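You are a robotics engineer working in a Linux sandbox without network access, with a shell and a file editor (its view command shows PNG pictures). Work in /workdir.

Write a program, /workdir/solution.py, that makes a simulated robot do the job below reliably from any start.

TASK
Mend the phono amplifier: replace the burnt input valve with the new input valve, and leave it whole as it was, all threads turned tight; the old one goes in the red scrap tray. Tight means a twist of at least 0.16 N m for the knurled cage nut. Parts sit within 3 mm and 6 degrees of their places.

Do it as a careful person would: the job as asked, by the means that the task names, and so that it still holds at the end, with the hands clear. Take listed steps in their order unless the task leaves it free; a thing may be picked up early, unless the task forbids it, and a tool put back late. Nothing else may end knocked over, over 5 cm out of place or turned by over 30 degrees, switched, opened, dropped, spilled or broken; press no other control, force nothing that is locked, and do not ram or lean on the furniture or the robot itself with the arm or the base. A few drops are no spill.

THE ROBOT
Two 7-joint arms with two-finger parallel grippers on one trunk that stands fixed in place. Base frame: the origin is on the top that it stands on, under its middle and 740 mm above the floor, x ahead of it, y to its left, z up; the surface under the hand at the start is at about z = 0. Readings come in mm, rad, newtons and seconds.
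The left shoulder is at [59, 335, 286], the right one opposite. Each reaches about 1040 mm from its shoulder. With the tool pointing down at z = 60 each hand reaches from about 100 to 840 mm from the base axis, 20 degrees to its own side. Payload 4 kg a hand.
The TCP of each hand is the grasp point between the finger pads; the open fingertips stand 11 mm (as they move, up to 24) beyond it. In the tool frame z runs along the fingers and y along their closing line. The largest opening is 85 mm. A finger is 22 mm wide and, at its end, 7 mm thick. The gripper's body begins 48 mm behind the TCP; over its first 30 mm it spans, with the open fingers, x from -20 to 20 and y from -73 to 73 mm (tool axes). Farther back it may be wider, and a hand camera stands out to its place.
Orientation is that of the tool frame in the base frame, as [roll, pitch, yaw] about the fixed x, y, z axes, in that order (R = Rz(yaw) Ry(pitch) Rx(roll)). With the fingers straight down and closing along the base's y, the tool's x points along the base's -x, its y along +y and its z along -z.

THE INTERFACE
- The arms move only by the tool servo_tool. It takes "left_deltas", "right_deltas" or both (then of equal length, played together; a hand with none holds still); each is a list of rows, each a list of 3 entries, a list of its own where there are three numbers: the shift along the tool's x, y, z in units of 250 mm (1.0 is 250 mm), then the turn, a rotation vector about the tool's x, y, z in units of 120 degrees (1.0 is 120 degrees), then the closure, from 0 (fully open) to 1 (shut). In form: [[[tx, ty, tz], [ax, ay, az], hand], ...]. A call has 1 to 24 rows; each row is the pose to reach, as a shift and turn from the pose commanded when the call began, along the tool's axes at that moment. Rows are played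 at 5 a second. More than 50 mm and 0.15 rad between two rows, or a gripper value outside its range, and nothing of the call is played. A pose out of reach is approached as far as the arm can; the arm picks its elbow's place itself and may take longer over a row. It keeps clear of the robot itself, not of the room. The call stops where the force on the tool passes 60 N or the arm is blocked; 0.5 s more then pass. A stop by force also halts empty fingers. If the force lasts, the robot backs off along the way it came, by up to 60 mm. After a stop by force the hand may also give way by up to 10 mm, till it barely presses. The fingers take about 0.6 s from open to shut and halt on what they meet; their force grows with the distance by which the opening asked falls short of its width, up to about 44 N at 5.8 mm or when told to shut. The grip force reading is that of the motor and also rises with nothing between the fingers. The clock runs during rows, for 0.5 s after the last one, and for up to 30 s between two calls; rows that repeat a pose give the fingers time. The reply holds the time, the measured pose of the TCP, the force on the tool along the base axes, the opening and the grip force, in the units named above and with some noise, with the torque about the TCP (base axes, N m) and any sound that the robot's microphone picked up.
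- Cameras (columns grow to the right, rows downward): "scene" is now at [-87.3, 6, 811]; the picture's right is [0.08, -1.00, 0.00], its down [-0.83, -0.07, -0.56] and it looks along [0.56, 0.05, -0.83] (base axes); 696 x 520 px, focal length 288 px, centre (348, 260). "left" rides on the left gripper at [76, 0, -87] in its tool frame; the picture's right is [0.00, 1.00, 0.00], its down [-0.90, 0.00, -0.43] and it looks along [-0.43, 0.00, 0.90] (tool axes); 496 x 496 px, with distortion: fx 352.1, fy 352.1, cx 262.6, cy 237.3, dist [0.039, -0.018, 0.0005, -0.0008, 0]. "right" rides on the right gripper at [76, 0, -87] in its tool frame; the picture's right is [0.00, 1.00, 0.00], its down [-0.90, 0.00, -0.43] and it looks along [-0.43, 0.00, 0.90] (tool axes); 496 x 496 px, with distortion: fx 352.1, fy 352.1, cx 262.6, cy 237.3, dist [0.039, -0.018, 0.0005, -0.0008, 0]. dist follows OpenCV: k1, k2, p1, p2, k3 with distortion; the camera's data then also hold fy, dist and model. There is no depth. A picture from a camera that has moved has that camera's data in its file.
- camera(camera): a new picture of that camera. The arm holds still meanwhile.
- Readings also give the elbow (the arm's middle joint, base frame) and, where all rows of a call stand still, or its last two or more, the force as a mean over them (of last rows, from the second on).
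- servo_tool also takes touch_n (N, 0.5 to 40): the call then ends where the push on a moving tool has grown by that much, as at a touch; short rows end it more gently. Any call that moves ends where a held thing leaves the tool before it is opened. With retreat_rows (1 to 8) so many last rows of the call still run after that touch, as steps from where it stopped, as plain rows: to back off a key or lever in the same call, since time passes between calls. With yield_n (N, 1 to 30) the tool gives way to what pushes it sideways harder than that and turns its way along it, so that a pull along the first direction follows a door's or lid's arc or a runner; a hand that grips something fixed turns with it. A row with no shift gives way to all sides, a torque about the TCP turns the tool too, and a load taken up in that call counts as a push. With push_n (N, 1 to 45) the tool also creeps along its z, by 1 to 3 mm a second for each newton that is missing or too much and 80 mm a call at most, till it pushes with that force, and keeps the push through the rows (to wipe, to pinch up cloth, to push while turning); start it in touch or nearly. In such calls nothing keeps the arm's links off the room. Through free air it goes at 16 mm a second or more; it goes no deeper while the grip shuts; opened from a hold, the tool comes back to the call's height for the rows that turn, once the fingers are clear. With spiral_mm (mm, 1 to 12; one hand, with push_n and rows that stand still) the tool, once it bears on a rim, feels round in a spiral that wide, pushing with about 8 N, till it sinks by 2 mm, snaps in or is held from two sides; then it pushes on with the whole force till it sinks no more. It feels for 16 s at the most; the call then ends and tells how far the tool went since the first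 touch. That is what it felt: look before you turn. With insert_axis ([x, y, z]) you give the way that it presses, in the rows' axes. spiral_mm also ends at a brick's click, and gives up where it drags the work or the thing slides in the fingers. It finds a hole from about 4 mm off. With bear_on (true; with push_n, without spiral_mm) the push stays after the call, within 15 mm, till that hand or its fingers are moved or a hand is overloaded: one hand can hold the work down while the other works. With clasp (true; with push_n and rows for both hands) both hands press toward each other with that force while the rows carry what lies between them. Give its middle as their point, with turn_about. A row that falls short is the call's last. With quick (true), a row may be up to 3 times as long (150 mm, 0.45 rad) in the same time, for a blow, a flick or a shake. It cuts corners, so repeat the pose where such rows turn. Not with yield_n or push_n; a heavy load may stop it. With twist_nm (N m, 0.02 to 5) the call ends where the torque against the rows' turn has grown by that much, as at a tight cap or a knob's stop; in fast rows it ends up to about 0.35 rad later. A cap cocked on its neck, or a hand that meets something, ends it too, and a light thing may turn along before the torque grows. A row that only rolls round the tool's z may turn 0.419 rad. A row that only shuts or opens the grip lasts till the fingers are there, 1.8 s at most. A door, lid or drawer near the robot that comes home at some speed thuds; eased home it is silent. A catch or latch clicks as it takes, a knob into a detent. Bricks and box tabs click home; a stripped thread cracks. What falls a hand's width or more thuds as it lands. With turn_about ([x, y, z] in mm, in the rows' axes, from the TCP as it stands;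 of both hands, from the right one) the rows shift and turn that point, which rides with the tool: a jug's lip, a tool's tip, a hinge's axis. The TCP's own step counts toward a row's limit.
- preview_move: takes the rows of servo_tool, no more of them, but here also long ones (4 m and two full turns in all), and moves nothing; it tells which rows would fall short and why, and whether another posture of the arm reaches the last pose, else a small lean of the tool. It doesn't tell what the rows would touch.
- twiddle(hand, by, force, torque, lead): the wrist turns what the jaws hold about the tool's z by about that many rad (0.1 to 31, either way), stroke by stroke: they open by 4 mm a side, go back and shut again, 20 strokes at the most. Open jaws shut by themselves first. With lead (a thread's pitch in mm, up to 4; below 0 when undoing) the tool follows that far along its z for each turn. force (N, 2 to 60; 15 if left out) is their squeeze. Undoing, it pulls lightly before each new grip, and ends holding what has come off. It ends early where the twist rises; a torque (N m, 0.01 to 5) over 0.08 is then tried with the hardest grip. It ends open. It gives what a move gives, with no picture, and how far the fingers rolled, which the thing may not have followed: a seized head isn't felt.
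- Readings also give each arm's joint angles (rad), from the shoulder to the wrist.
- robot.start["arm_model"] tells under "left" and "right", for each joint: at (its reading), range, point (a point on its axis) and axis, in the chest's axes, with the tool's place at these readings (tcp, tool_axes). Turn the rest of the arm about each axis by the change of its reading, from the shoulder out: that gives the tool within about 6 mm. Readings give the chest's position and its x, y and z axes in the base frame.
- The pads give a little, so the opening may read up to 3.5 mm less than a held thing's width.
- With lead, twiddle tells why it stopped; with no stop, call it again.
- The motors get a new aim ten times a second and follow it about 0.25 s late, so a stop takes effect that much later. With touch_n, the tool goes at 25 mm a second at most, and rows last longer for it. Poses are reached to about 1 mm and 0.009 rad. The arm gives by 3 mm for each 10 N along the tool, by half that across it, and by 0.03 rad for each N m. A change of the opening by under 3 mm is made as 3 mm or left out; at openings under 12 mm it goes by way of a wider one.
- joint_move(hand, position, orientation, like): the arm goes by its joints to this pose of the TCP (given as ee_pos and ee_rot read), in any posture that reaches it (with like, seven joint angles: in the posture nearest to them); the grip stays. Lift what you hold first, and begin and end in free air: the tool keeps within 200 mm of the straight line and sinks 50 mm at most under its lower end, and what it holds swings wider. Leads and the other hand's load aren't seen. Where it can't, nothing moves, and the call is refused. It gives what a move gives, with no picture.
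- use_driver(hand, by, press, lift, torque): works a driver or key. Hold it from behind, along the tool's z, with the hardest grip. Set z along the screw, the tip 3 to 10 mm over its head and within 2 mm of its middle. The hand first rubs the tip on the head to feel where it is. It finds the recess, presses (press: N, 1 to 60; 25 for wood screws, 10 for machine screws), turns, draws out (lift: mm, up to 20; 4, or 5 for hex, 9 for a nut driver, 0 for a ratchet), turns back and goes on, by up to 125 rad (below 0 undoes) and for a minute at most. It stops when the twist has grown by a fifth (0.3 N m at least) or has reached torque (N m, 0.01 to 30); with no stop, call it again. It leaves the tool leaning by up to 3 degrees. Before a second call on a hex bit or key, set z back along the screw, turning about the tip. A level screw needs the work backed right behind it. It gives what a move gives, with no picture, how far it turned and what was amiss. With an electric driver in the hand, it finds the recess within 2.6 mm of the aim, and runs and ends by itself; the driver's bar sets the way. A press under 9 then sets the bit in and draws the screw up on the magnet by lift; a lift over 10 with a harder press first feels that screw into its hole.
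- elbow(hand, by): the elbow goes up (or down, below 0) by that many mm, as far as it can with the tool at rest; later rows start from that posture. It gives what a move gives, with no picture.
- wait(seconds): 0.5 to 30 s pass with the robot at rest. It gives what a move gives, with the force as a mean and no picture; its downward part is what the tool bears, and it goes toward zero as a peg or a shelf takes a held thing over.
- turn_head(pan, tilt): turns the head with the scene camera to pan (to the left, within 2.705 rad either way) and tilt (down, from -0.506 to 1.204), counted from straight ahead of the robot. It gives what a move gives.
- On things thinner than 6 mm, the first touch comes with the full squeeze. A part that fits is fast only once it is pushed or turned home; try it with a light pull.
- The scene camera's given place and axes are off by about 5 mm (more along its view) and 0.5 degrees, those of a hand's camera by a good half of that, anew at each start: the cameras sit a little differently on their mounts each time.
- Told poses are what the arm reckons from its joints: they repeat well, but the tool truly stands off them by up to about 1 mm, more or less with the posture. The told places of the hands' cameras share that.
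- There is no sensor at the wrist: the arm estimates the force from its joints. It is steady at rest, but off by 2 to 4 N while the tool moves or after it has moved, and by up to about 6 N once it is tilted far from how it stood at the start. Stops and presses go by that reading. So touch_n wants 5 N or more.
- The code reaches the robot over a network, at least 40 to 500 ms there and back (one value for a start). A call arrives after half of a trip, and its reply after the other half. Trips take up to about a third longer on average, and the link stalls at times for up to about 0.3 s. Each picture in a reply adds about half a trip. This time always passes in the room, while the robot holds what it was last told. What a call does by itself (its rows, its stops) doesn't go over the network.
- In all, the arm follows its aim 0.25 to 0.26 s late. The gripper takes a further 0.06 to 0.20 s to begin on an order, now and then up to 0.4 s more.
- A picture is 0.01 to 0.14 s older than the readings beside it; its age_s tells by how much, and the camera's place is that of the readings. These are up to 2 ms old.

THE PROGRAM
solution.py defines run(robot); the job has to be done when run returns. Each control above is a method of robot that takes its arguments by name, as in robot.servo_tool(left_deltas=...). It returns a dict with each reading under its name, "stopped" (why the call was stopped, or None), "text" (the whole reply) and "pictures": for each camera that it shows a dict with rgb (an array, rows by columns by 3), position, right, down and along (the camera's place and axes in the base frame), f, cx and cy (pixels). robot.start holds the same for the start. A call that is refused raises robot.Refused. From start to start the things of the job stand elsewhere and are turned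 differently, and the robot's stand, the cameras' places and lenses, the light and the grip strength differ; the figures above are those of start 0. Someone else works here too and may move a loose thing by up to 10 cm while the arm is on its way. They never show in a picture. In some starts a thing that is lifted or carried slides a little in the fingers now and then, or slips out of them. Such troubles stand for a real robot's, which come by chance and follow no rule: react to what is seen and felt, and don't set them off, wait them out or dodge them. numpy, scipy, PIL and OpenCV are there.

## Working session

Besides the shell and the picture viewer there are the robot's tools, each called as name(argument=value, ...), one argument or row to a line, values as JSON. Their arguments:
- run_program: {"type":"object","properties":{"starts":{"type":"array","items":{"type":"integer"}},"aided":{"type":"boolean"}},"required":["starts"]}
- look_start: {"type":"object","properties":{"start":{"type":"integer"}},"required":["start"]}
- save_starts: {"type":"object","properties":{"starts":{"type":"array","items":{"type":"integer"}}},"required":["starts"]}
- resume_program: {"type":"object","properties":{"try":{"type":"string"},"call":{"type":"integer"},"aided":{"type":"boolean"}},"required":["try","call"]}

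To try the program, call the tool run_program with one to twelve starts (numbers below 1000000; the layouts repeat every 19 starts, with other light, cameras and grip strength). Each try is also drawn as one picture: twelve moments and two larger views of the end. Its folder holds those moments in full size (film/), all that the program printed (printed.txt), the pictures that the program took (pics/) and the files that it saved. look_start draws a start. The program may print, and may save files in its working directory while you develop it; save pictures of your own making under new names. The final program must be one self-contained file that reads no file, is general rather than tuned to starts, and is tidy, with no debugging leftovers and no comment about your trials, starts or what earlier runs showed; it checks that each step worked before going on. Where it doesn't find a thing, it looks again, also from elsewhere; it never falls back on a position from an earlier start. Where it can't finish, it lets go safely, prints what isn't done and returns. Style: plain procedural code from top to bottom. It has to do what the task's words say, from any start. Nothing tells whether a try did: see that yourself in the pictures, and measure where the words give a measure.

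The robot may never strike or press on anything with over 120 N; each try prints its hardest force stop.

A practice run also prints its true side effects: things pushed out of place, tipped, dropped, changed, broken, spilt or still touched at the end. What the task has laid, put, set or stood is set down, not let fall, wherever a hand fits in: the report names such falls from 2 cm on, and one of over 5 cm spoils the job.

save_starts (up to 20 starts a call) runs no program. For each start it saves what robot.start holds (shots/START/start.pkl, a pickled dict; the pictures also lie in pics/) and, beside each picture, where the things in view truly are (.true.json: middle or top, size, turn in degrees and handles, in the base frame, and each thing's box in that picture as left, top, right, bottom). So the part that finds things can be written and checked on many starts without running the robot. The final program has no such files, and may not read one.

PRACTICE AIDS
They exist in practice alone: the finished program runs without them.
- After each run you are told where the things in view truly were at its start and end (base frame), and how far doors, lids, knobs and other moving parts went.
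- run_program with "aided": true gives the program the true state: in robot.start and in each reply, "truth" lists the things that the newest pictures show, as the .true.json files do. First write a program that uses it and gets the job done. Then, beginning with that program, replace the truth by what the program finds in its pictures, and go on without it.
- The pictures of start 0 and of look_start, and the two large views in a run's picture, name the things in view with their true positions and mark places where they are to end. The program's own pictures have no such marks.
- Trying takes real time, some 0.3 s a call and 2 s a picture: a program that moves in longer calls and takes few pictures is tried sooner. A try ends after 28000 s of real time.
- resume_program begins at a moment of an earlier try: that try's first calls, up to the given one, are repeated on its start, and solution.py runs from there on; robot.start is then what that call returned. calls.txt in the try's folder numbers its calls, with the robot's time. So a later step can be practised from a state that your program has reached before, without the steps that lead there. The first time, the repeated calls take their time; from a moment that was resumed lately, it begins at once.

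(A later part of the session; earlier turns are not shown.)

```bash
cd /workdir/dev && cat p4_world.py
```

```text
HOVER = 55.0
MAP_CELL = 2.0
CLEAR = 0.5


def bodies(without=()):
    """The boxes of everything known to be on the bench."""
    return [shape for name, pose in state["poses"].items() if name not in without
            for shape in placed(pose, SHAPES[kind_of(name)])]


def obstacles(without=()):
    return bodies(without) + state["surroundings"] + TRUNK


def hand_points(width):
    width = round(width)
    if width not in state["skins"]:
        state["skins"][width] = skin(gripper_boxes(width) + CAMERA_AND_WRIST)
    return state["skins"][width]


def load_boxes(hand):
    """The boxes of the part that a hand holds, in its tool frame."""
    held = state["held"]
    return placed(inverse(held["grip"]), SHAPES[kind_of(held["name"])]) if held and hand == state["hand"] else []


def best_option(options, room_of):
    """Of (merit, option) pairs, the option with the most merit plus room; room counts from 0 up to 1."""
    top, chosen = -np.inf, None
    for merit, option in sorted(options, key=lambda pair: -pair[0]):
        if merit + 1 <= top:
            break
        room = room_of(option)
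        if room >= 0 and merit + min(room, 1) > top:
            top, chosen = merit + min(room, 1), option
    return chosen


def travel(hand, goal):
    """Goes to a pose by the lowest way that keeps the hand and its load clear of everything."""
    a, b = ends_of(hand, goal)
    points, boxes = hand_points(max(reading(hand, "width"), state["asked"][hand])), obstacles()
    if load_boxes(hand):
        points = np.vstack([points, skin(load_boxes(hand))])
    direct, ways = [a] + between(a, b, 30), []
    for height in [0, *np.arange(max(a[2], b[2]), 440, 20)]:
        way = [np.array([*p[:2], max(p[2], min(height, ceiling(hand, pose_at(p)))), *p[3:]]) for p in direct]
        ways.append((min(clearance(apply(pose_at(p), points), boxes) for p in way), way))
        if ways[-1][0] > 18:
            break
    most = max(room for room, _ in ways)
    way = next(way for room, way in ways if room > min(18, most - 2))
    stride = 30 if load_boxes(hand) else 42
    places = between(a, way[0], stride) + [way[0]] if way[0][2] > a[2] + 1 else []
    for p, q in zip(way, way[1:]):
        places += between(p, q, 42)
    if way[-1][2] > b[2] + 1:
        places += [way[-1]] + between(way[-1], b, stride)
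    reply = follow(hand, places)
    if load_boxes(hand):
        check_grip()
    if not reply["stopped"] and (gap(tool(hand), goal)[0] > 3 or gap(tool(hand), goal)[1] > 0.02):
        reply = move(hand, goal)
    if reply["stopped"] or gap(tool(hand), goal)[0] > 6:
        raise Trouble(f"the {hand} hand didn't get where it was sent ({reply['stopped']})")


def rest_pose(hand):
    side = 1 if hand == "left" else -1
    return frame(290, 590 * side, 400, np.pi + 0.84 * side) @ FLIP


def retire(hand):
    if gap(tool(hand), rest_pose(hand))[0] > 30:
        travel(hand, rest_pose(hand))


def take_over(hand):
    """Makes a hand the working one and gets the other out of its way."""
    retire(HANDS[1 - HANDS.index(hand)])
    state["hand"] = hand


def look(camera):
    picture = call("camera", camera=camera)["pictures"][camera]
    if camera == "scene":
        return make_view(camera, picture, 0)
    view = make_view(camera, picture, reading(camera, "width"))
    state["tool"][camera] = view["told"] @ inverse(CAMERA_MOUNT)
    return {**view, "load": placed(tool(camera), load_boxes(camera))}


def viewpoint(hand, target, distance, roll=0.0):
    """A reachable pose that shows a place from about that distance, near a wrist angle; None if there is none."""
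    home = bearing_of(hand, frame(*target) @ FLIP) + np.pi
    options = []
    for lean in np.arange(0, 0.8, 0.1):
        for turn in (0, -0.4, 0.4, -0.8, 0.8):
            pose = frame(*target, home, lean) @ frame(yaw=roll + turn) @ frame(76 - 0.27 * distance, 0, distance - 87)
            if ease(hand, pose @ FLIP) > 0.1:
                options.append((min(ease(hand, pose @ FLIP), 0.4) - lean - abs(turn) / 2, pose @ FLIP))
    boxes = obstacles()
    return best_option(options, lambda pose: (clearance(apply(pose, hand_points(85)), boxes) - 15) / 15)


def look_from(hand, target, distance, roll=0.0):
    """A list with one view of the target, or an empty one if the hand can't get there."""
    pose = viewpoint(hand, target, distance, roll)
    if pose is None:
        return []
    take_over(hand)
    if not state["held"]:
        state["asked"][hand] = FULL_WIDTH
    travel(hand, pose)
    return [look(hand)]


def edges_seen(view, name, pose, boxes):
    edges = outline(name, apply(inverse(pose), camera_pose(view)[:3, 3]))
    return edges[visible(view, apply(pose, edges[:, :3]), boxes, 6.0)]


def measure(views, name, guess, leeway=4.0, height_leeway=0.3):
    """A thing's pose near a guess, and the share of its edges that were found."""
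    kind = kind_of(name)
    boxes = bodies(() if kind in ("amp", "socket") else (name,))
    pivot = frame(*guess[:3, 3])

    def moved(values):
        return pivot @ frame(*values) @ inverse(pivot) @ guess

    items = [(view, edges_seen(view, name, guess, boxes), lambda p, view=view: inverse(camera_pose(view)) @ moved(p))
             for view in views]
    if sum(len(edges) for _, edges, _ in items) < 25:
        return guess, 0.0
    turn_leeway = 1e-6 if kind in ROUND + ("socket",) and not is_lying(guess) else leeway / 80
    reaches = [r for r in (14, 10, 6, 4) if r <= 2.5 * max(leeway, height_leeway)] + [3, 2, 1.5, 1.5]
    values, quality = fit(items, (leeway, leeway, height_leeway, turn_leeway), reaches)
    return moved(values), quality


def place_amp(pose):
    state["poses"]["amp"] = at_height(pose, 0)
    for name in state["seated"]:
        state["poses"][name] = seat(name)


def seat(name):
    return state["poses"]["amp"] @ SEATS[name]


def track_amp(views, leeway=3.0):
    pose, quality = measure(views, "amp", state["poses"]["amp"], leeway)
    if quality > 0.55:
        place_amp(pose)
    return quality > 0.55


def note_board_tint(views):
    tints = [flatten(view, at_height(state["board"], BOARD_TOP), BOARD_HALF, 5, bodies()) for view in views]
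    state["board tint"][views[0]["camera"]] = np.median(np.vstack([tint[shown] for tint, shown in tints]), axis=0)


def place_board(pose):
    """Notes the board, turned so that its y axis points to the robot's side, where tall things may stand."""
    state["board"] = at_height(pose, 0) @ frame(yaw=np.pi * (pose[:2, 1] @ pose[:2, 3] > 0))
    state["surroundings"] = placed(state["board"], SURROUNDINGS)


def find_on_board(views, name, cell, least):
    """Searches the whole board for the amplifier or the tray."""
    yaws = np.radians(np.arange(0, 360 if name == "amp" else 180, 3))
    score, pose = search(views, PATTERNS[name], state["board"], (420, 240), cell, yaws)[0]
    if score < least:
        raise Trouble(f"the {name} isn't to be seen")
    return pose


def overview(pan, tilt):
    """Finds the board, the tray and the amplifier roughly with the head's camera."""
    for hand in HANDS:
        retire(hand)
    call("turn_head", pan=pan, tilt=tilt)
    view, region = look("scene"), frame(450)
    tint, shown = flatten(view, at_height(region, BOARD_TOP), (300, 300), 5)
    state["board tint"]["scene"] = np.median(tint[shown], axis=0)
    score, board = search([view], PATTERNS["board"], region, (450, 600), 5, np.radians(np.arange(0, 180, 1.5)))[0]
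    if score < 0.12:
        raise Trouble("the work board isn't to be seen")
    place_board(board)
    note_board_tint([view])
    state["poses"]["tray"] = find_on_board([view], "tray", 4, 0.4)
    place_amp(find_on_board([view], "amp", 4, 0.4))


def calibrate(hand):
    """Works out how a hand's camera truly sits, from views of the closed amplifier from several sides."""
    centre = apply(state["poses"]["amp"], (0, 15, 110))
    views = look_from(hand, centre, 290)
    if not views:
        return
    note_board_tint(views)
    place_amp(find_on_board(views, "amp", 3, 0.4))
    for distance, roll in ((0, 0), (200, -1.9), (185, 0.0), (200, 1.9)):
        views += look_from(hand, apply(state["poses"]["amp"], (0, 10, 120)), distance, roll) if distance else []
        for reaches in ((16, 12, 8, 5, 3), (3, 2, 1.5, 1.5)):
            amp, mount, items = state["poses"]["amp"], state["mount"][hand], []
            for view in views:
                for name in ("amp", "cage", "first nut", "second nut"):
                    def pose_of(p, view=view, name=name):
                        play_on_studs = frame(p[9], p[10]) if name == "cage" else EYE
                        return (inverse(view["told"] @ mount @ frame(*p[:6])) @ amp @ frame(p[6], p[7], 0, p[8])
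                                @ SEATS.get(name, EYE) @ play_on_studs)
                    items.append((view, edges_seen(view, name, state["poses"][name], bodies()), pose_of))
            values, quality = fit(items, (3, 3, 4, 0.005, 0.005, 0.005, 8, 8, 0.06, 0.5, 0.5), reaches)
            state["mount"][hand] = mount @ frame(*values[:6])
            place_amp(amp @ frame(values[6], values[7], 0, values[8]))
    if quality < 0.6:
        state["mount"][hand] = EYE
        raise Trouble(f"the {hand} camera's views of the amplifier don't agree")
    if len(views) > 2:
        state["hands"].append(hand)


def hands_by_preference():
    if state["held"]:
        return [state["hand"]]
    return sorted(state["hands"], key=lambda hand: hand != state["hand"])


def view_of(target, distance, roll=0.0):
    for hand in hands_by_preference():
        views = look_from(hand, target, distance, roll)
        if views:
            return views
    return []


def survey(roll=0.0):
    """Looks the whole board over from above and notes what stands where; returns the views."""
    targets = [apply(state["board"], (u, -25, BOARD_TOP)) for u in (-260, -85, 85, 260)]
    if np.linalg.norm(targets[0] - tool(state["hand"])[:3, 3]) > np.linalg.norm(targets[-1] - tool(state["hand"])[:3, 3]):
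        targets.reverse()
    views = [view for target in targets for view in view_of(target, 380, roll)]
    if not views:
        raise Trouble("no hand can look at the board")
    if not track_amp(views):
        place_amp(find_on_board(views, "amp", 3, 0.4))
        if not track_amp(views, 8.0):
            raise Trouble("the amplifier's outline isn't clear")
    score, tray = search(views, PATTERNS["tray"], state["board"], (420, 240), 3, np.radians(np.arange(0, 180, 3)))[0]
    if score > 0.7:
        state["poses"]["tray"] = at_height(measure(views, "tray", tray)[0], 0)
    place_board(measure(views, "board", measure(views, "board", state["board"], 15.0)[0])[0])
    if "bare" not in state:
        blocks = search(views, PATTERNS["block"], state["board"], BOARD_HALF, 1.5, [0.0], bodies(), 8)
        state["poses"].update({f"{i} block": pose for i, (score, pose) in enumerate(blocks) if score > 0.55})
    bare = False
    for view in views:
        tint, shown = flatten(view, at_height(state["board"], BOARD_TOP), BOARD_HALF, MAP_CELL, bodies())
        bare = bare | (shown & (sum(shade(view, tint, colour) for colour in ("grey", "green", "red")) < 0.45))
    state["bare"] = ndimage.distance_transform_edt(np.pad(bare[1:-1, 1:-1], 1)) * MAP_CELL
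    return views


def ground_under(point):
    """The height of the surface at a place."""
    for pose, half, height in ((state["poses"]["tray"], (62, 42), TRAY_FLOOR),
                               (state["poses"]["amp"] @ frame(y=28), (105, 75), CHASSIS_TOP),
                               (state["board"], np.add(BOARD_HALF, 4), BOARD_TOP)):
        if np.all(np.abs(apply(inverse(pose), point[:3])[:2]) < half):
            return height
    return 0.0


def grounds_near(point, reach):
    return {ground_under(point[:3] + [dx, dy, 0]) for dx in (-reach, 0, reach) for dy in (-reach, 0, reach)}


def dome_lead(view, middle):
    """Above 0 if a lying valve's dome points along x: there the glass is busy, and the pins make stripes."""
    tint, _ = flatten(view, middle, (27, 7), 0.5)
    along, across = (np.clip(np.abs(cv2.Sobel(tint[..., 2], -1, dx, 1 - dx)) / 0.6, 0, 1) for dx in (1, 0))
    busy, striped = shade(view, tint, "grey") + along + across, across - along
    return (busy[:, ::-1] - busy)[:, 14:24].mean() + (striped - striped[:, ::-1])[:, :10].mean()


def match_lying(views, name, centre, reach):
    """The pose of a round part that lies near a place; None if there is none."""
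    kind, boxes, matches = kind_of(name), bodies((name,)), []
    for ground in grounds_near(centre, reach):
        layers = lying_pattern(kind, ground)
        _, pose = search(views, layers, frame(*centre[:2]), (reach + 38, reach + 38), 1.0,
                         np.radians(np.arange(0, 180, 5)), boxes)[0]
        score, pose = search(views, layers, pose, (42, 24), 0.5, np.radians(np.arange(-6, 7, 1.5)), boxes)[0]
        if score > 0.6 and ground_under(pose[:3, 3]) == ground:
            matches.append((score, at_height(pose, ground)))
    if not matches:
        return None
    _, pose = max(matches, key=lambda match: match[0])
    lead = np.mean([dome_lead(view, raised(pose, WIDTH[kind] / 2)) for view in views])
    return pose @ frame(yaw=np.pi * (lead > 0)) @ laid(kind) if abs(lead) > 0.3 or name == "burnt valve" else None


def match_upright(views, name, centre, heading):
    """The pose of a part that stands near a place, turned about as it was; None if there is none."""
    kind, matches = kind_of(name), []
    reach = 40 + SHAPES[kind][0][1][0]
    yaws = np.zeros(1) if kind in ROUND else np.radians(np.arange(-90, 90, 2))
    for ground in grounds_near(centre, 20):
        _, pose = search(views, top_pattern(kind, ground), frame(*centre[:2], 0, heading), (reach, reach), 1.5, yaws,
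                         bodies((name,)))[0]
        pose, _ = measure(views, name, at_height(pose, ground) @ upright(kind), 5.0)
        matches.append(measure(views, name, pose, 2.0))
    pose, quality = max(matches, key=lambda match: match[1])
    return pose if quality > CLEAR else None


def match_seated(views, name):
    """The pose of a part that sits on its seat, perhaps too high; None if it doesn't."""
    pose, quality = max((measure(views, name, raised(seat(name), height), 0.6, 2.0) for height in (0, 3, 6)),
                        key=lambda match: match[1] - 0.02 * abs(match[0] - seat(name))[2, 3])
    return pose if quality > CLEAR else None


def find_part(name):
    """Searches the bench for a part that isn't where it was, from other sides too if need be."""
    kind, last = kind_of(name), state["lost"][name]
    heading = 0.0 if last is None or is_lying(last) else unframe(last)[3]
    was_on_amp = last is not None and np.linalg.norm((last - seat(name))[:2, 3]) < 40
    yaws = np.radians(np.arange(0, 180, 6))
    for roll in (0.0, 1.2, -1.2):
        views, places = survey(roll), []
        if was_on_amp and match_seated(view_of(seat(name)[:3, 3], 170, roll), name) is not None:
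            state["seated"].add(name)
            return seat(name)
        for ground in (BOARD_TOP, CHASSIS_TOP):
            patterns = [(top_pattern(kind, ground), yaws[:1] if kind in ROUND else yaws)] * (last is not None)
            for layers, turns in patterns + [(lying_pattern(kind, ground), yaws)] * (kind in ("valve", "shield")):
                places += [(score, at_height(pose, layers[0][0])[:3, 3]) for score, pose in
                           search(views, layers, state["board"], (430, 230), 2, turns, bodies(), 4)
                           if score > 0.25 and (ground_under(pose[:3, 3]) == CHASSIS_TOP) == (ground == CHASSIS_TOP)]
        tried = []
        for _, place in sorted(places, key=lambda pair: -pair[0]):
            if len(tried) < 3 and all(np.linalg.norm((place - other)[:2]) > 25 for other in tried):
                tried.append(place)
                views = view_of(place, 210, roll - 0.9) + view_of(place, 210, roll + 0.9)
                pose = match_upright(views, name, place, heading) if views and last is not None else None
                if pose is None and views and kind in ("valve", "shield"):
                    pose = match_lying(views, name, place, 25)
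                if pose is not None:
                    return pose
    raise Trouble(f"the {name} isn't to be seen")


def find_lost():
    for name in list(state["lost"]):
        state["poses"][name] = find_part(name)
        del state["lost"][name]


def lose(name, pose, reason):
    """Notes that a part has to be searched for, and where it was last."""
    state["lost"][name] = pose
    state["seated"].discard(name)
    state["poses"].pop(name, None)
    state["spots"].pop(name, None)
    raise Trouble(f"the {name} {reason}")


def spot_part(hand, name, reach=10.0):
    """Checks and refines a part's pose from just above it."""
    views, known = [look(hand)], state["poses"][name]
    if is_lying(known):
        pose = match_lying(views, name, apply(known, (0, 0, -HEIGHT[kind_of(name)] / 2)), reach)
    elif name in state["seated"] and track_amp(views):
        pose = match_seated(views, name)
    else:
        pose, quality = measure(views, name, known)
        pose = pose if quality > CLEAR else None
    if pose is None:
        lose(name, known, "isn't where it was")
    state["poses"][name] = pose


def is_holding(hand, name):
    return abs(reading(hand, "width") - WIDTH[kind_of(name)]) < 3.5 and reading(hand, "gripper_force") > 8


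def held_pose():
    return tool(state["hand"]) @ inverse(state["held"]["grip"])


def check_grip():
    name, pose = state["held"]["name"], held_pose()
    if not is_holding(state["hand"], name):
        state["held"] = None
        lose(name, pose, "has left the fingers")


def check_load():
    """Measures how the held part sits in the fingers; returns the view."""
    hand, held = state["hand"], state["held"]
    view, kind, pads = look(hand), kind_of(held["name"]), frame(z=15)
    check_grip()
    to_camera, fits = inverse(camera_pose(view)) @ tool(hand) @ pads, [(CLEAR, held["grip"])]
    for slide in [EYE] + [frame(x, 0, z, pitch=tip) for x in (-5, 0, 5) for z in (0, 6) for tip in (-0.15, 0, 0.15)]:
        part = slide @ inverse(pads) @ inverse(held["grip"])
        values, quality = fit([(view, edges_seen({**view, "load": []}, held["name"], tool(hand) @ pads @ part, []),
                                lambda p: to_camera @ frame(*p) @ part)],
                              (2, 0.3, 2, 1e-6 if kind in ROUND else 0.01, 0.04, 0.004), (8, 6, 4, 3, 2, 1.5, 1.5))
        fits.append((quality - 0.1 * (slide is not EYE), inverse(pads @ frame(*values) @ part)))
        if slide is EYE and quality > 0.65:
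            break
    held["grip"] = max(fits, key=lambda match: match[0])[1]
    return view


def reach_merit(hand, pose):
    return min(ease(hand, pose), ease(hand, pose @ frame(z=-HOVER)))


def room_at(pose, width, boxes):
    """The least room round the hand on the last stretch to a pose."""
    return min(clearance(apply(pose @ frame(z=-back), hand_points(width)), boxes) for back in (0, 25, HOVER))


def opening_for(name, pose, others):
    """The widest useful opening that leaves room round the fingers at a pose, and that room."""
    options = []
    for extra in (16, 10, 6):
        width = WIDTH[kind_of(name)] + extra
        options.append((width, room_at(pose, width, others)))
        if options[-1][1] > 3:
            break
    return max(options, key=lambda option: option[1] + option[0] / 10)


def choose_grip(name, grips, onward=lambda hand, grip: 1.0, least_room=-3.0):
    """The hand and grip that suit a part's place best, and its next place by the onward merit; None if none does."""
    pose, others, options = state["poses"][name], obstacles((name,)), []
    for hand in state["hands"]:
        for grip in grips:
            merit = reach_merit(hand, pose @ grip)
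            merit = min(merit, onward(hand, grip)) if merit > 0 else merit
            if merit > 0:
                options.append((merit + 0.4 * (hand == state["hand"]), (hand, grip)))
    return best_option(options, lambda option: (opening_for(name, pose @ option[1], others)[1] - least_room) / 12)


def choose_spot(name, hand, grip, rest, fetches):
    """A bare place on the board for a part, from which one of the (hand, grip) pairs can fetch it again.

    Returns the part's pose there, or None; rest is its pose over the ground."""
    if (rest @ grip)[2, 2] > -0.45:
        return None
    kind = kind_of(name)
    body = skin(placed(rest, SHAPES[kind]))
    saved = [shape for other, spot in state["spots"].items() if other != name for shape in spot["body"]]
    fetching = [shape for other, spot in state["spots"].items() if other != name for shape in spot["hand"]]
    present, things = obstacles((name,)), bodies((name,)) + saved + fetching
    grid = np.array([(u, v) for u in range(-340, 341, 20) for v in range(-140, 141, 14)], float)
    options = []
    for yaw in np.arange(0, 2 * np.pi, np.pi / (6 if kind in ROUND and not is_lying(rest) else 12)):
        cells = np.round((grid[:, None] + apply(frame(yaw=yaw), body)[:, :2] + BOARD_HALF) / MAP_CELL).astype(int)
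        margins = state["bare"][np.clip(cells[..., 1], 0, state["bare"].shape[0] - 1),
                                np.clip(cells[..., 0], 0, state["bare"].shape[1] - 1)].min(axis=1)
        for (u, v), margin in zip(grid[margins > 8], margins[margins > 8]):
            pose = state["board"] @ frame(u, v, BOARD_TOP, yaw) @ rest
            merit = reach_merit(hand, pose @ grip)
            if merit > 0.05:
                next_hand, next_grip = max(fetches, key=lambda fetch: ease(fetch[0], pose @ fetch[1]))
                merit = min(merit, reach_merit(next_hand, pose @ next_grip), 0.8)
                if merit > 0.05:
                    options.append((merit + min(margin, 30) / 60 - gap(pose, seat(name))[0] / 500,
                                    (pose, pose @ next_grip)))

    def room_of(option):
        room = clearance(apply(option[0] @ inverse(rest), body), things) - 8
        for T, boxes in ((option[0] @ grip, present), (option[1], present + saved)):
            if room >= 0:
                room = min(room, room_at(T, WIDTH[kind] + 16, boxes) - 6)
        return room / 5

    choice = best_option(options, room_of)
    if choice is None:
        return None
    state["spots"][name] = {"body": placed(choice[0], SHAPES[kind]),
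                            "hand": placed(choice[1], gripper_boxes(WIDTH[kind] + 16) + CAMERA_AND_WRIST)}
    return choice[0]


def set_places_aside():
    """Keeps room on the board for the large parts before the small ones are put down."""
    for name in ("cage", "bar", "shield"):
        if name in state["seated"] and name not in state["spots"]:
            choice = choose_grip(name, top_grips(name)[::12 if name == "shield" else 1], least_room=-50)
            if choice:
                choose_spot(name, *choice, upright(name), [choice])
```

```bash
cd /workdir/dev && cat p5_job.py
```

```text
def descend(hand, goal, beyond=0.0):
    """Goes down to a pose, slowly at the end, until it touches; returns how far above the pose it ended."""
    a, b = ends_of(hand, goal)
    over, near, under = (b + [0, 0, dz, 0, 0, 0] for dz in (a[2] - b[2], min(9.0, a[2] - b[2]), -beyond))
    follow(hand, between(a, over, 5) + between(over, near, 20) + between(near, under, 1.6), touch_n=6)
    return tool(hand)[2, 3] - goal[2, 3]


def grasp(name, hand, grip):
    """Takes hold of a part where it is seen to be; returns the grip that came of it."""
    take_over(hand)
    state["asked"][hand], _ = opening_for(name, state["poses"][name] @ grip, obstacles((name,)))
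    planned = state["poses"][name]
    travel(hand, planned @ grip @ frame(z=-HOVER))
    spot_part(hand, name)
    pose = state["poses"][name]
    if gap(pose, planned)[0] > 12 or gap(pose, planned)[1] > 0.3:
        raise Trouble(f"the {name} has moved")
    goal = pose @ grip
    a, over = ends_of(hand, goal @ frame(z=10 - HOVER))
    follow(hand, between(a, over, 20) + between(over, np.append(goal[:3, 3], over[3:]), 20), touch_n=9)
    spot_part(hand, name)
    in_hand = inverse(tool(hand)) @ (pose if is_lying(pose) else state["poses"][name])
    if gap(tool(hand), goal)[0] > 4 or gap(state["poses"][name], pose)[0] > (12 if is_lying(pose) else 5):
        raise Trouble(f"the fingers didn't get round the {name}")
    set_jaws(hand, 0)
    if not is_holding(hand, name):
        lose(name, state["poses"][name], "isn't between the fingers")
    return inverse(frame(in_hand[0, 3], 0, in_hand[2, 3]) @ frame(*-inverse(grip)[:3, 3]) @ inverse(grip))


def stroke(hand, turn, **options):
    """Grips the nut, turns it (anticlockwise above 0), lets go and turns back, following the thread."""
    count = int(abs(turn) / 0.41) + 1
    rolls = [frame(yaw=-turn * i / count) for i in range(count + 1)]
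    shut, opened = WIDTH["nut"] - 6.5, WIDTH["nut"] + 9
    steps = rolls + [rolls[-1]] + rolls[-2::-1] + [frame(z=-turn * PITCH / (2 * np.pi))]
    return play(hand, steps, [shut] * (count + 1) + [opened] * (count + 2), **options)


def nut_grip(name, hand, roll):
    """The grip on a seated nut that leaves the wrist at this angle."""
    heading = bearing_of(hand, seat(name) @ FLIP) + np.pi + roll
    return frame(z=GRIP_HEIGHT["nut"], yaw=heading - unframe(seat(name))[3]) @ FLIP


def amp_hand(name):
    """The hand that reaches a part's seat best."""
    return max(state["hands"], key=lambda hand: 0.3 * (hand == state["hand"]) + max(
        reach_merit(hand, seat(name) @ grip) for grip in top_grips(kind_of(name))))


def unscrew(name, hand):
    """Turns the gripped nut until it comes off its thread."""
    while state["turns"][name] > 2.9 * STROKE:
        state["turns"][name] -= STROKE
        if stroke(hand, STROKE)["stopped"]:
            raise Trouble(f"the {name} doesn't turn")
    state["turns"][name] = 0.0
    for _ in range(4):
        if "come off" in call("twiddle", hand=hand, by=-20, lead=-PITCH, force=30)["text"]:
            state["asked"][hand] = 0
            return
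    raise Trouble(f"the {name} doesn't come off")


def pick(name, choice):
    """Takes a part up with the chosen hand and grip, the first bit slowly."""
    if choice is None:
        raise Trouble(f"no hand can get at the {name}")
    hand, grip = choice[0], grasp(name, *choice)
    if name in state["seated"] and kind_of(name) == "nut":
        unscrew(name, hand)
    a, b = ends_of(hand, raised(tool(hand), 15 if name in state["seated"] else 5))
    state["held"] = {"name": name, "grip": grip}
    state["seated"].discard(name)
    state["poses"].pop(name)
    state["spots"].pop(name, None)
    follow(hand, between(a, b, 2.5) + between(b, b + [0, 0, 20, 0, 0, 0], 10))
    check_load()


def pick_from_above(name, onward=lambda hand, grip: 1.0):
    if name in state["seated"] and kind_of(name) == "nut":
        pick(name, (amp_hand(name), nut_grip(name, amp_hand(name), -STROKE / 2)))
    else:
        pick(name, choose_grip(name, top_grips(kind_of(name)), onward))


def straight_grips(kind):
    """Grips on a lying part that leave the camera a steep view of it."""
    return [side_grip(kind, heading, lean) for heading in (np.pi, 0) for lean in (0, 0.3, 0.55)]


def slanted_grips(kind):
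    """Grips on a lying part, from its top end, that still lean little enough when it stands."""
    return [side_grip(kind, np.pi, lean) for lean in (0.8, 0.9)]


def release(pose):
    """Lets go of the held part, notes where it is left and backs the hand off."""
    hand, name = state["hand"], state["held"]["name"]
    set_jaws(hand, opening_for(name, tool(hand), obstacles())[0])
    state["held"], state["poses"][name] = None, pose
    move(hand, tool(hand) @ frame(z=-HOVER), 15)


def set_down(pose, leeway=4.0):
    """Carries the held part to a pose on a level surface and leaves it there."""
    hand, held = state["hand"], state["held"]
    travel(hand, raised(pose @ held["grip"], 25))
    view = check_load()
    if ground_under(pose[:3, 3]) == TRAY_FLOOR and measure([view], "tray", state["poses"]["tray"])[1] < 0.4:
        raise Trouble("the tray isn't where it was")
    short = descend(hand, pose @ held["grip"], 8)
    check_grip()
    if short > leeway:
        raise Trouble(f"the {held['name']} didn't come down on its place")
    shift(hand, (0, 0, 1.0))
    release(pose)


def put_aside():
    """Stands the held part on the board, or lays it where it can be taken at a slant if it is held too flat."""
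    hand, name, grip = state["hand"], state["held"]["name"], state["held"]["grip"]
    kind, pose = kind_of(name), None
    if grip[2, 2] < -0.45:
        set_places_aside()
        fetches = [(amp_hand(name), other) for other in top_grips(kind)[::6]] if kind == "valve" else [(hand, grip)]
        pose = choose_spot(name, hand, grip, upright(kind), fetches)
    for next_grip in (slanted_grips(kind)[0], straight_grips(kind)[0]):
        if pose is None and kind in ("valve", "shield"):
            pose = choose_spot(name, hand, grip, laid(kind), [(other, next_grip) for other in state["hands"]])
    if pose is None:
        raise Trouble(f"there is no room for the {name}")
    set_down(pose)
    spot_part(hand, name)


def stand_up(name):
    """Sees to it that a loose part stands on the board, ready to be taken from above."""
    for _ in range(5):
        if state["held"]:
            put_aside()
        if not is_lying(state["poses"][name]):
            return
        kind = kind_of(name)
        pick(name, choose_grip(name, slanted_grips(kind), least_room=3)
             or choose_grip(name, straight_grips(kind), lambda _, grip: max(-grip[2, 0], 0.3) - abs(grip[2, 2]) / 2))
    raise Trouble(f"the {name} can't be stood up")


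def remove(name):
    if name in state["seated"] or (not state["held"] and ground_under(state["poses"][name][:3, 3]) == CHASSIS_TOP):
        stand_up(name)
        pick_from_above(name)
    stand_up(name)


def in_tray(name):
    return name in state["poses"] and ground_under(apply(state["poses"][name], (0, 0, -26))) == TRAY_FLOOR


def scrap(name):
    """Lays a valve in the tray, leaning as far as the grip allows so that it settles on its side."""
    if in_tray(name):
        return
    if not state["held"]:
        pick(name, choose_grip(name, (straight_grips if is_lying(state["poses"][name]) else top_grips)("valve")))
    hand, grip, options = state["hand"], state["held"]["grip"], []
    for yaw in np.arange(0, 2 * np.pi, np.pi / 12):
        for lean, height in ((np.pi / 2, 10.3), (0.75, 4.1), (0.55, 3.1)):
            for spin in np.arctan2(grip[0, 1], grip[1, 1]) + np.array([0, np.pi]):
                level = at_height(state["poses"]["tray"], TRAY_FLOOR) @ frame(yaw=yaw)
                pose = level @ frame(-26, 0, height, pitch=lean) @ frame(z=HEIGHT["valve"], yaw=spin)
                if (pose @ grip)[2, 2] < -0.6 and reach_merit(hand, pose @ grip) > 0:
                    options.append((reach_merit(hand, pose @ grip) + lean + 0.2 * abs(np.cos(yaw)), (pose, level)))
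    choice = best_option(options, lambda o: (clearance(apply(o[0] @ grip, hand_points(36)), obstacles()) - 3) / 8)
    if choice is None:
        raise Trouble("the tray is out of reach")
    set_down(choice[0], 9.0)
    state["poses"][name] = choice[1] @ frame(yaw=np.pi) @ laid("valve")
    spot_part(hand, name, 25.0)
    if not in_tray(name):
        raise Trouble(f"the {name} isn't in the tray")


def seatings(name, hand, grip):
    """(merit, turn) for the ways in which a part so held goes on its seat; best is the way it sat."""
    kind = kind_of(name)
    headings = [place_of(nut_grip(name, hand, STROKE / 2))[3]] if kind == "nut" else [0, np.pi]
    turns = [wrap(heading - place_of(grip)[3]) for heading in headings]
    turns = [turn if kind in ROUND else np.pi * round(turn / np.pi) for turn in turns]
    return [(reach_merit(hand, seat(name) @ frame(yaw=turn) @ grip)
             * (1 if abs(turn) < 0.1 or kind in ("nut", "valve") else 0.05), turn) for turn in turns]


def line_up(name, heights):
    """Brings the held part over its seat, looking at both from each height; returns the tool's pose for the seat."""
    hand, held = state["hand"], state["held"]
    turn = frame(yaw=max(seatings(name, hand, held["grip"]))[1])
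    travel(hand, raised(seat(name) @ turn @ held["grip"], heights[0]))
    for height in heights:
        if height != heights[0] and descend(hand, raised(seat(name) @ turn @ held["grip"], height)) > 3:
            raise Trouble(f"the {name} met something on the way to its seat")
        view = check_load()
        if not track_amp([view], 1.5) and height == heights[0]:
            raise Trouble("the amplifier isn't where it was")
        if kind_of(name) == "valve" and height == heights[0]:
            pose, quality = measure([view], "socket", state["poses"]["amp"], 1.5)
            if quality < CLEAR:
                raise Trouble("the socket isn't free")
            place_amp(pose)
    return seat(name) @ turn @ held["grip"]


def sits_home(name):
    """Whether the picture shows the part right down on its seat."""
    pose = match_seated([{**look(state["hand"]), "load": []}], name)
    return pose is not None and pose[2, 3] - seat(name)[2, 3] < 2.0


def press_home(name, goal):
    """Pushes the held valve or shield on until it snaps in, feeling round for the socket if it doesn't."""
    hand = state["hand"]
    for force in (20, 32):
        a, b = ends_of(hand, at_height(tool(hand), goal[2, 3] - 0.3 * force - 2))
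        push = force - max(reading(hand, "force")[2] - 3, 0)
        if "snap" in follow(hand, between(a, b, 1.2), touch_n=float(np.clip(push, 8, 40)))["text"]:
            return
    if sits_home(name):
        return
    move(hand, raised(goal, 10), 5)
    check_load()
    descend(hand, goal)
    if "snap" not in play(hand, [EYE] * 2, push_n=22, spiral_mm=3)["text"] and not sits_home(name):
        raise Trouble(f"the {name} doesn't snap in")


def screw_on(name):
    """Starts the held nut on its stud, runs it down and turns it tight."""
    hand = state["hand"]
    stroke(hand, -STROKE, push_n=6)
    state["held"], state["turns"][name] = None, STROKE
    state["seated"].add(name)
    track_amp([look(hand)], 1.5)
    move(hand, raised(seat(name) @ nut_grip(name, hand, STROKE / 2), (THREAD - STROKE) * PITCH / (2 * np.pi)))
    while state["turns"][name] < THREAD - 2 * STROKE:
        if stroke(hand, -STROKE, twist_nm=0.3)["stopped"]:
            break
        state["turns"][name] += STROKE
    for _ in range(5):
        text = call("twiddle", hand=hand, by=20, lead=PITCH, force=15, torque=0.24)["text"]
        if "rose to the torque" in text:
            state["asked"][hand] = WIDTH["nut"] + 12
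            move(hand, raised(tool(hand), HOVER), 15)
            return
    raise Trouble(f"the {name} doesn't get tight")


def refit(name):
    kind = kind_of(name)
    if state["held"] and state["held"]["grip"][2, 2] > -0.9 or not state["held"]:
        stand_up(name)
        pick_from_above(name, lambda hand, grip: max(seatings(name, hand, grip))[0])
    hand = state["hand"]
    goal = line_up(name, APPROACH[kind])
    if descend(hand, goal, 3) > FIRST_TOUCH[kind] + 4:
        play(hand, [EYE] * 2, push_n=8, spiral_mm=4)
    check_grip()
    if kind == "nut":
        screw_on(name)
    else:
        if kind in ("valve", "shield"):
            press_home(name, goal)
        state["seated"].add(name)
        release(seat(name))
    spot_part(hand, name)
    if state["poses"][name][2, 3] - seat(name)[2, 3] > 2.5:
        raise Trouble(f"the {name} sits too high")


def get_bearings(attempt):
    """Finds the board, the amplifier and the tray, and sets both hands' cameras by the amplifier."""
    overview(*((0.0, 1.0), (0.3, 0.9), (-0.3, 0.9), (0.0, 0.8))[attempt % 4])
    distance = {hand: gap(frame(*SHOULDER[hand]), state["poses"]["tray"])[0] for hand in HANDS}
    for hand in sorted(HANDS, key=lambda hand: -abs(distance[hand] - 520)):
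        if hand not in state["hands"]:
            calibrate(hand)
    if not state["hands"]:
        raise Trouble("no hand can get at the amplifier")


def recover():
    """Gets the working hand clear and has a fresh look at the bench."""
    hand = state["hand"]
    if not state["held"]:
        set_jaws(hand, min(max(reading(hand, "width") + 10 * (reading(hand, "gripper_force") > 8), 15), FULL_WIDTH))
    if tool(hand)[2, 3] < 200:
        shift(hand, (0, 0, 40), 8)
    if state["held"]:
        check_load()
    if not state["lost"]:
        survey()


def let_go():
    """Leaves whatever is still held on the bench and takes both hands out of the way."""
    for action in (put_aside, lambda: set_down(at_height(held_pose(), 40), np.inf)):
        if state["held"]:
            try:
                action()
            except (Trouble, state["robot"].Refused) as trouble:
                print(trouble)
    for hand in HANDS:
        try:
            retire(hand)
        except (Trouble, state["robot"].Refused) as trouble:
            print(trouble)


def run(robot):
    state.clear()
    state.update({"robot": robot, "reading": {}, "tool": {}, "skins": {}, "board tint": {},
                  "mount": {camera: EYE for camera in HANDS + ("scene",)}, "hands": [], "hand": "left", "held": None,
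                  "asked": {hand: FULL_WIDTH for hand in HANDS}, "poses": {}, "spots": {}, "lost": {"new valve": None},
                  "seated": set(SEATS) - {"new valve"}, "turns": {"first nut": THREAD, "second nut": THREAD},
                  "surroundings": [box(EYE, (-900, 1200), (-900, 900), (0, 300))]})
    note_readings(robot.start)
    covers = ["first nut", "second nut", "cage", "bar", "shield"]
    steps = ([("find", None, "amplifier"), ("stand up", stand_up, "new valve")]
             + [("take off", remove, name) for name in covers] + [("scrap", scrap, "burnt valve")]
             + [("fit", refit, name) for name in ["new valve"] + covers[::-1]])
    attempt = 0
    while steps and attempt < 6:
        _, action, name = steps[0]
        try:
            if action is None:
                get_bearings(attempt)
            else:
                if attempt:
                    recover()
                find_lost()
                action(name)
            steps, attempt = steps[1:], 0
        except (Trouble, robot.Refused) as trouble:
            print(f"Trying again: {trouble}")
            attempt += 1
    let_go()
    print("Not done: " + ", ".join(f"{verb} the {name}" for verb, _, name in steps) if steps else "The job is done.")
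```

```bash
cd /workdir/dev && cat hooks.py res.py off.py plan.py lg.sh tr.py pic.py ed.py build.sh xb.sh; ls /workdir; ls /workdir/tries 2>/dev/null | tail -30
```

```text
# ---------------- development hooks ----------------
import pickle, time, traceback, copy, sys
_LOG=open('log.txt','w'); _N={'call':0,'depth':0,'q':[],'truth':{}}
def _r(v,n=1): return np.round(np.asarray(v,float),n).tolist()
def _P(T):
    u=unframe(T); return '%s%s'%(_r(u[:3]),_r(np.degrees(u[3:])))
def _f(v):
    if isinstance(v,np.ndarray): return (_P(v@FLIP)+'^' if v[2,2]<-0.2 else _P(v)) if v.shape==(4,4) else str(_r(v,3 if v.size>3 else 1))
    if isinstance(v,dict): return 'view' if 'told' in v else '{}'
    if isinstance(v,(list,tuple)): return '('+','.join(_f(x) for x in v[:4])+(',..' if len(v)>4 else '')+')'
    if isinstance(v,float): return '%.2f'%v
    return str(v)[:40]
def log(*a): print(' '*_N['depth']+' '.join(str(x) for x in a),file=_LOG,flush=True)
_call=call
def call(control,**k):
    r=_call(control,**k); _N['call']+=1
    for t in r.get('truth',[]):
        if 'centre' in t: _N['truth'].setdefault(t['name'],[])
    for n in {t['name'] for t in r.get('truth',[]) if 'centre' in t}: _N['truth'][n]=[t for t in r['truth'] if t['name']==n and 'centre' in t]
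    if control=='camera':
        pickle.dump({k_:v for k_,v in state.items() if k_ not in('robot','skins','reading','bare')}|{'width':{h:reading(h,'width') for h in HANDS},'truth':r.get('truth'),'camera':k['camera']},open('st%04d.pkl'%_N['call'],'wb'))
        log('#%d'%_N['call'],'camera',k['camera'])
    else:
        h=k.get('hand') or ('left' if 'left_deltas' in k else 'right')
        ex=[l[:230] for l in r['text'].split('\n') if l and not l.startswith(('left_','right_','clock','chest','head pan')) and 'joints allow' not in l]
        log('#%d'%_N['call'],'t%.0f'%r['clock'],control[:5],h[0],len(k.get(h+'_deltas',[])),{a:b for a,b in k.items() if 'deltas' not in a and a!='hand'} or '',_P(tool(h)@FLIP),'F',r[h+'_force'],'Tz',r[h+'_wrist_torque'][2],'w',r[h+'_width'],'g',r[h+'_gripper_force'],'q',_r(r[h+'_joint angles'][2::2]),'el%.0f'%np.degrees(np.arcsin(min(1,(r[h+'_elbow'][2]-286)/421))),ex or '')
    return r
def _wrap(name,pre=True):
    f=globals()[name]
    def g(*a,**k):
        if pre: log('>',name,*[_f(x) for x in a]); _N['depth']+=1
        t=time.process_time()
        if name=='check_load': _N['q']=[]
        try: r=f(*a,**k)
        except Trouble as e:
            if not hasattr(e,'seen'): log('!! Trouble',e); e.seen=1
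            raise
        finally:
            if pre: _N['depth']-=1
        dt=time.process_time()-t
        if not pre: log('=',name,*[_f(x) for x in a if isinstance(x,str)],_f(r),'cpu%.1f'%dt if dt>1 else '')
        elif r is not None and name!='check_load' and name!='survey': log('<',name,_f(r))
        if name=='check_load' and state['held']: log('  in hand',_P(inverse(state['held']['grip']@FLIP)),'q%.2f n%d'%(max(_N['q']),len(_N['q'])))
        if name=='fit': _N['q'].append(r[1])
        return r
    globals()[name]=g
for _n in 'overview calibrate survey find_part spot_part check_load grasp pick release set_down stand_up unscrew remove scrap refit descend recover let_go press_home screw_on'.split():
    if _n in globals(): _wrap(_n)
for _n in 'measure search choose_grip choose_spot fit match_lying match_upright match_seated sits_home'.split(): _wrap(_n,False)
_run=run
def run(robot):
    try: _run(robot)
    except Exception as e:
        log(traceback.format_exc()); print('EXC',repr(e)[:200])
    log('mounts',{h:_P(m) for h,m in state['mount'].items()})
def restore(robot, run, n, start):
    import pickle
    d=pickle.load(open(f'/workdir/runs/{run}/st{n:04d}.pkl','rb')); state.clear(); state.update(d)
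    s=pickle.load(open(f'/workdir/shots/{start%19}/start.pkl','rb'))
    if 'arm_model' not in robot.start: robot.start['arm_model']=s['arm_model']
    state.update({'robot':robot,'reading':{},'skins':{}}); note_readings(robot.start); call('wait',seconds=0.5)
    state.setdefault('bare',ndimage.distance_transform_edt(np.pad(np.ones((159,359),bool),1))*2)
import sys,glob,pickle,json,os
import numpy as np, cv2
_d=os.path.dirname(os.path.abspath(__file__))
for _p in sorted(glob.glob(_d+'/p[0-9]_*.py')): exec(compile(open(_p).read(),_p,'exec'))
state['mount']={k:np.eye(4) for k in ('scene','left','right')}
STARTS=[1,2,3,4,5,6,8,9,10,13,15,16]
def load(f,width=None):
    b=f[:-4]; rgb=cv2.imread(b+'.png')[:,:,::-1]
    if os.path.exists(b+'.pkl'):
        d=pickle.load(open(b+'.pkl','rb')); P=d['pic']; r=d['r']; cam=os.path.basename(b).split('_')[1]
    else:
        P=json.load(open(b+'.json')); P={k:(np.array(v) if isinstance(v,list) else v) for k,v in P.items()}; r={}; cam=b.split('_')[-1]
    P['rgb']=rgb
    v=make_view(cam,P,width or r.get(cam+'_width',85)); v['r']=r; v['raw']=rgb.copy(); v['name']=b
    return v
def T_(v,name,k=0):
    L=[t for t in v['r'].get('truth',[]) if t['name']==name and 'centre' in t]
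    return L[k] if len(L)>k else None
def TF(t,z=0): return frame(*t['centre'][:2],z,np.radians(t['yaw']))
def px(v,pts): return to_pixels(v,apply(inverse(camera_pose(v)),np.atleast_2d(pts)))
def draw(v,pts,sc=2,img=None,col=(0,255,255)):
    if img is None: img=cv2.resize(v['raw'][:,:,::-1],None,fx=sc,fy=sc,interpolation=cv2.INTER_CUBIC)
    for p in px(v,pts): cv2.circle(img,tuple(int(x) for x in np.round(((p+.5)*sc-.5)*16)),12,col,-1,cv2.LINE_AA,4)
    return img
def sheet(ims,cols,fn='/tmp/m.png'):
    h=max(i.shape[0] for i in ims); w=max(i.shape[1] for i in ims)
    W=np.zeros((h*((len(ims)+cols-1)//cols),w*cols,3),np.uint8)
    for k,i in enumerate(ims):
        if i.ndim==2: i=cv2.cvtColor(i,cv2.COLOR_GRAY2BGR)
        W[h*(k//cols):h*(k//cols)+i.shape[0],w*(k%cols):w*(k%cols)+i.shape[1]]=i
    cv2.imwrite(fn,W)
def u8(rgb): return np.ascontiguousarray((np.clip(rgb,0,1)*255).astype(np.uint8)[:,:,::-1])
def rr(v,n=1): return np.round(np.asarray(v,float),n).tolist()
def TS(s,name):
    for f in sorted(glob.glob(f'{_d}/../runs/010_start{s}/s*.pkl')):
        for t in pickle.load(open(f,'rb'))['r']['truth']:
            if t['name']==name and 'centre' in t: return t
def at(run,n):
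    """Restores the program's state at a picture and returns the view."""
    run=f'/workdir/runs/{run}'
    st=sorted(glob.glob(run+'/st*.pkl')); ps=[p for p in sorted(glob.glob(run+'/pics/*.png')) if not os.path.basename(p).startswith('000')]
    k=[int(s[-8:-4]) for s in st].index(n); d=pickle.load(open(st[k],'rb')); state.update(d); state.setdefault('skins',{})
    cam=d['camera']; v=load(ps[k],d['width'].get(cam,85)); v['truth']=d['truth']; v['load']=[]
    if cam!='scene':
        state['tool'][cam]=v['told']@inverse(CAMERA_MOUNT); v['load']=placed(tool(cam),load_boxes(cam))
    return v
def crop(v,centre,pts,r=55,sc=4):
    c=px(v,centre)[0].astype(int); im=draw(v,pts,sc); im=cv2.copyMakeBorder(im,*[r*sc]*4,0)
    return im[c[1]*sc:(c[1]+2*r)*sc,c[0]*sc:(c[0]+2*r)*sc][::-1,::-1].copy()
import off; from off import *
import time
G=vars(off)
def truth(s):
    out={}
    for c in ['scene','left','right']:
        for t in json.load(open(f'../shots/{s}/pics/000_{c}.true.json'))['things']:
            if 'size' in t: out[t['name']]=(np.array(t.get('centre',t.get('top'))),np.radians(t['yaw']))
    if 'new input valve' not in out:
        t=TS(s,'new input valve'); out['new input valve']=(np.array(t['centre']),np.radians(t['yaw']))
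    return out
def setup(s,valve=None):
    t=truth(s); state.clear()
    state.update({"reading": {}, "tool": {}, "skins": {}, "hands": [], "hand": "left", "held": None,"asked": {h: 85 for h in HANDS}, "poses": {}, "spots": {}, "lost": {},"seated": set(SEATS) - {"new valve"}})
    c,y=t['beige work board']; place_board(frame(*c[:2],0,y)); c,y=t['red scrap tray']; state['poses']['tray']=frame(*c[:2],0,y)
    c,y=t['phono amplifier chassis']; place_amp(frame(*c[:2],0,y)@frame(0,-22.5))
    for i,u in enumerate((-230,-170,170,230)):
        P=state['board']@frame(u,-105)
        if clearance(skin(placed(P,SHAPES['block'])),bodies())>0: state['poses'][f'{i} block']=P
    d={h: gap(frame(*SHOULDER[h]), state["poses"]["tray"])[0] for h in HANDS}
    for h in sorted(HANDS, key=lambda h: -abs(d[h] - 520)):
        if viewpoint(h,apply(state['poses']['amp'],(0,15,110)),290) is not None: state['hands'].append(h); state['hand']=h
    x,y=np.meshgrid(np.arange(-180,181)*2.,np.arange(-80,81)*2.); pts=apply(state['board'],np.column_stack([x.ravel(),y.ravel(),np.full(x.size,15.)]))
    bare=~hidden(pts,pts.mean(0)+[0,0,3000],bodies(),3).reshape(x.shape)
    state['bare']=ndimage.distance_transform_edt(np.pad(bare[1:-1,1:-1],1))*2
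    c,y=valve or t['new input valve']; state['poses']['new valve']=frame(*c[:2],ground_under(c),y+np.pi/2)@laid('valve')
OUT=[]
def pick(name,choice):
    if choice is None: raise Trouble('no hand '+name)
    h,g=choice; P=state['poses'][name]
    OUT.append('%s:%s%.1f/%.0f'%(name[:3],h[0].upper(),reach_merit(h,P@g),opening_for(name,P@g,obstacles((name,)))[1])+('~%.0f'%np.degrees(np.arccos(-(P@g)[2,2])) if is_lying(P) else ''))
    state['hand']=h; state['held']={'name':name,'grip':g}; state['seated'].discard(name); state['poses'].pop(name); state['spots'].pop(name,None)
def set_down(pose,leeway=0):
    OUT[-1]+='>%.1f'%reach_merit(state['hand'],pose@state['held']['grip'])+('L' if is_lying(pose) else ''); state['poses'][state['held']['name']]=pose; state['held']=None
def refit(name):
    stand_up(name); pick_from_above(name, lambda hand, grip: max(seatings(name, hand, grip))[0])
    OUT[-1]+='=%.1f'%max(seatings(name,state['hand'],state['held']['grip']))[0]; state['held']=None; state['seated'].add(name); state['poses'][name]=seat(name)
G.update(pick=pick,set_down=set_down,spot_part=lambda *a:None)
def whole(s,valve=None,only=False):
    setup(s,valve); OUT.clear(); t=time.time(); covers = ["first nut", "second nut", "cage", "bar", "shield"]
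    try:
        stand_up('new valve')
        if not only:
            for n in covers: remove(n)
            scrap('burnt valve')
            for n in ['new valve']+covers[::-1]: refit(n)
    except Trouble as e: OUT.append('!!!!! '+str(e))
    print(s,len(state['hands']),' '.join(OUT),'%.0fs'%(time.time()-t),flush=True)
if __name__=='__main__':
    for s in map(int,sys.argv[1:]): whole(s)
#!/bin/bash
# lg.sh run [from-pattern] [n]
awk -v p="${2:-.}" '$0~p{f=1} f' /workdir/runs/$1/log.txt | grep -v 'camera \|> check_load\|> spot_part\|< spot_part True\|> lift\|> release\|> descend\|^  *File\|^    [a-z~^]\|= fit\|= search' | sed -E 's/servo //; s/; the commanded pose now[^"]*//; s/stopped in row/stop/; s/\((right|left) hand\): the force on the tool changed by as much as was asked/touch/; s/-0\.0([^0-9])/0\1/g; s/, /,/g; s/\.0([],])/\1/g' | cut -c1-${W:-230} | head -${3:-150}
import sys,glob,pickle,numpy as np
last={}
for f in sorted(glob.glob(f'/workdir/runs/{sys.argv[1]}/st*.pkl')):
    d=pickle.load(open(f,'rb')); cnt={}
    for t in d['truth'] or []:
        if 'centre' not in t: continue
        if len(sys.argv)>2 and not any(a in t['name'] for a in sys.argv[2:]): continue
        v=(t['name'],tuple(t['centre']),t.get('yaw'),t.get('tilt'))
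        if v not in last: print(f[-8:-4],*v)
        last[v]=1
# usage: pic.py run cols scale call numbers... (crop optional via env CROP=x0,y0,x1,y1)
import sys,glob,os,cv2,numpy as np
run=f'/workdir/runs/{sys.argv[1]}'
def picture_of(run,n):
    st=sorted(glob.glob(run+'/st*.pkl')); ps=[p for p in sorted(glob.glob(run+'/pics/*.png')) if not os.path.basename(p).startswith('000')]
    return ps[[int(s[-8:-4]) for s in st].index(n)]
if __name__=='__main__':
    cols=int(sys.argv[2]); sc=float(sys.argv[3]); ims=[]
    for n in sys.argv[4:]:
        r=run
        if ':' in n: r,n=n.split(':'); r='/workdir/runs/'+r
        f=picture_of(r,int(n)); im=cv2.imread(f)
        if 'scene' not in f: im=im[::-1,::-1]
        if os.environ.get('CROP'):
            x0,y0,x1,y1=map(int,os.environ['CROP'].split(',')); im=im[y0:y1,x0:x1]
        im=cv2.resize(im,None,fx=sc,fy=sc,interpolation=cv2.INTER_CUBIC if sc>1 else cv2.INTER_AREA); cv2.putText(im,n,(3,14),0,.5,(0,255,255),1); ims.append(im)
    h=max(i.shape[0] for i in ims); w=max(i.shape[1] for i in ims)
    W=np.zeros((h*((len(ims)+cols-1)//cols),w*cols,3),np.uint8)
    for k,i in enumerate(ims): W[h*(k//cols):h*(k//cols)+i.shape[0],w*(k%cols):w*(k%cols)+i.shape[1]]=i
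    cv2.imwrite('/tmp/m.png',W)
def sub(f,a,b):
    s=open(f).read(); assert s.count(a)==1,(f,a,s.count(a)); open(f,'w').write(s.replace(a,b))
def cut(f,a,b,new):
    s=open(f).read(); assert s.count(a)==1,(f,a,s.count(a)); i=s.index(a); j=s.index(b,i) if b else len(s); open(f,'w').write(s[:i]+new+s[j:])
#!/bin/bash
cd /workdir/dev; cat p1_motion.py p2_vision.py p3_models.py p4_world.py p5_job.py > ../solution.py; [ "$1" = final ] || cat hooks.py >> ../solution.py; python -m py_compile ../solution.py
#!/bin/bash
cd /workdir/dev; cat p1_motion.py p2_vision.py p3_models.py p4_world.py p5_job.py res.py $1 hooks.py > ../solution.py
__pycache__
dev
pics
runs
shots
solution.py
start0
summ.py
```

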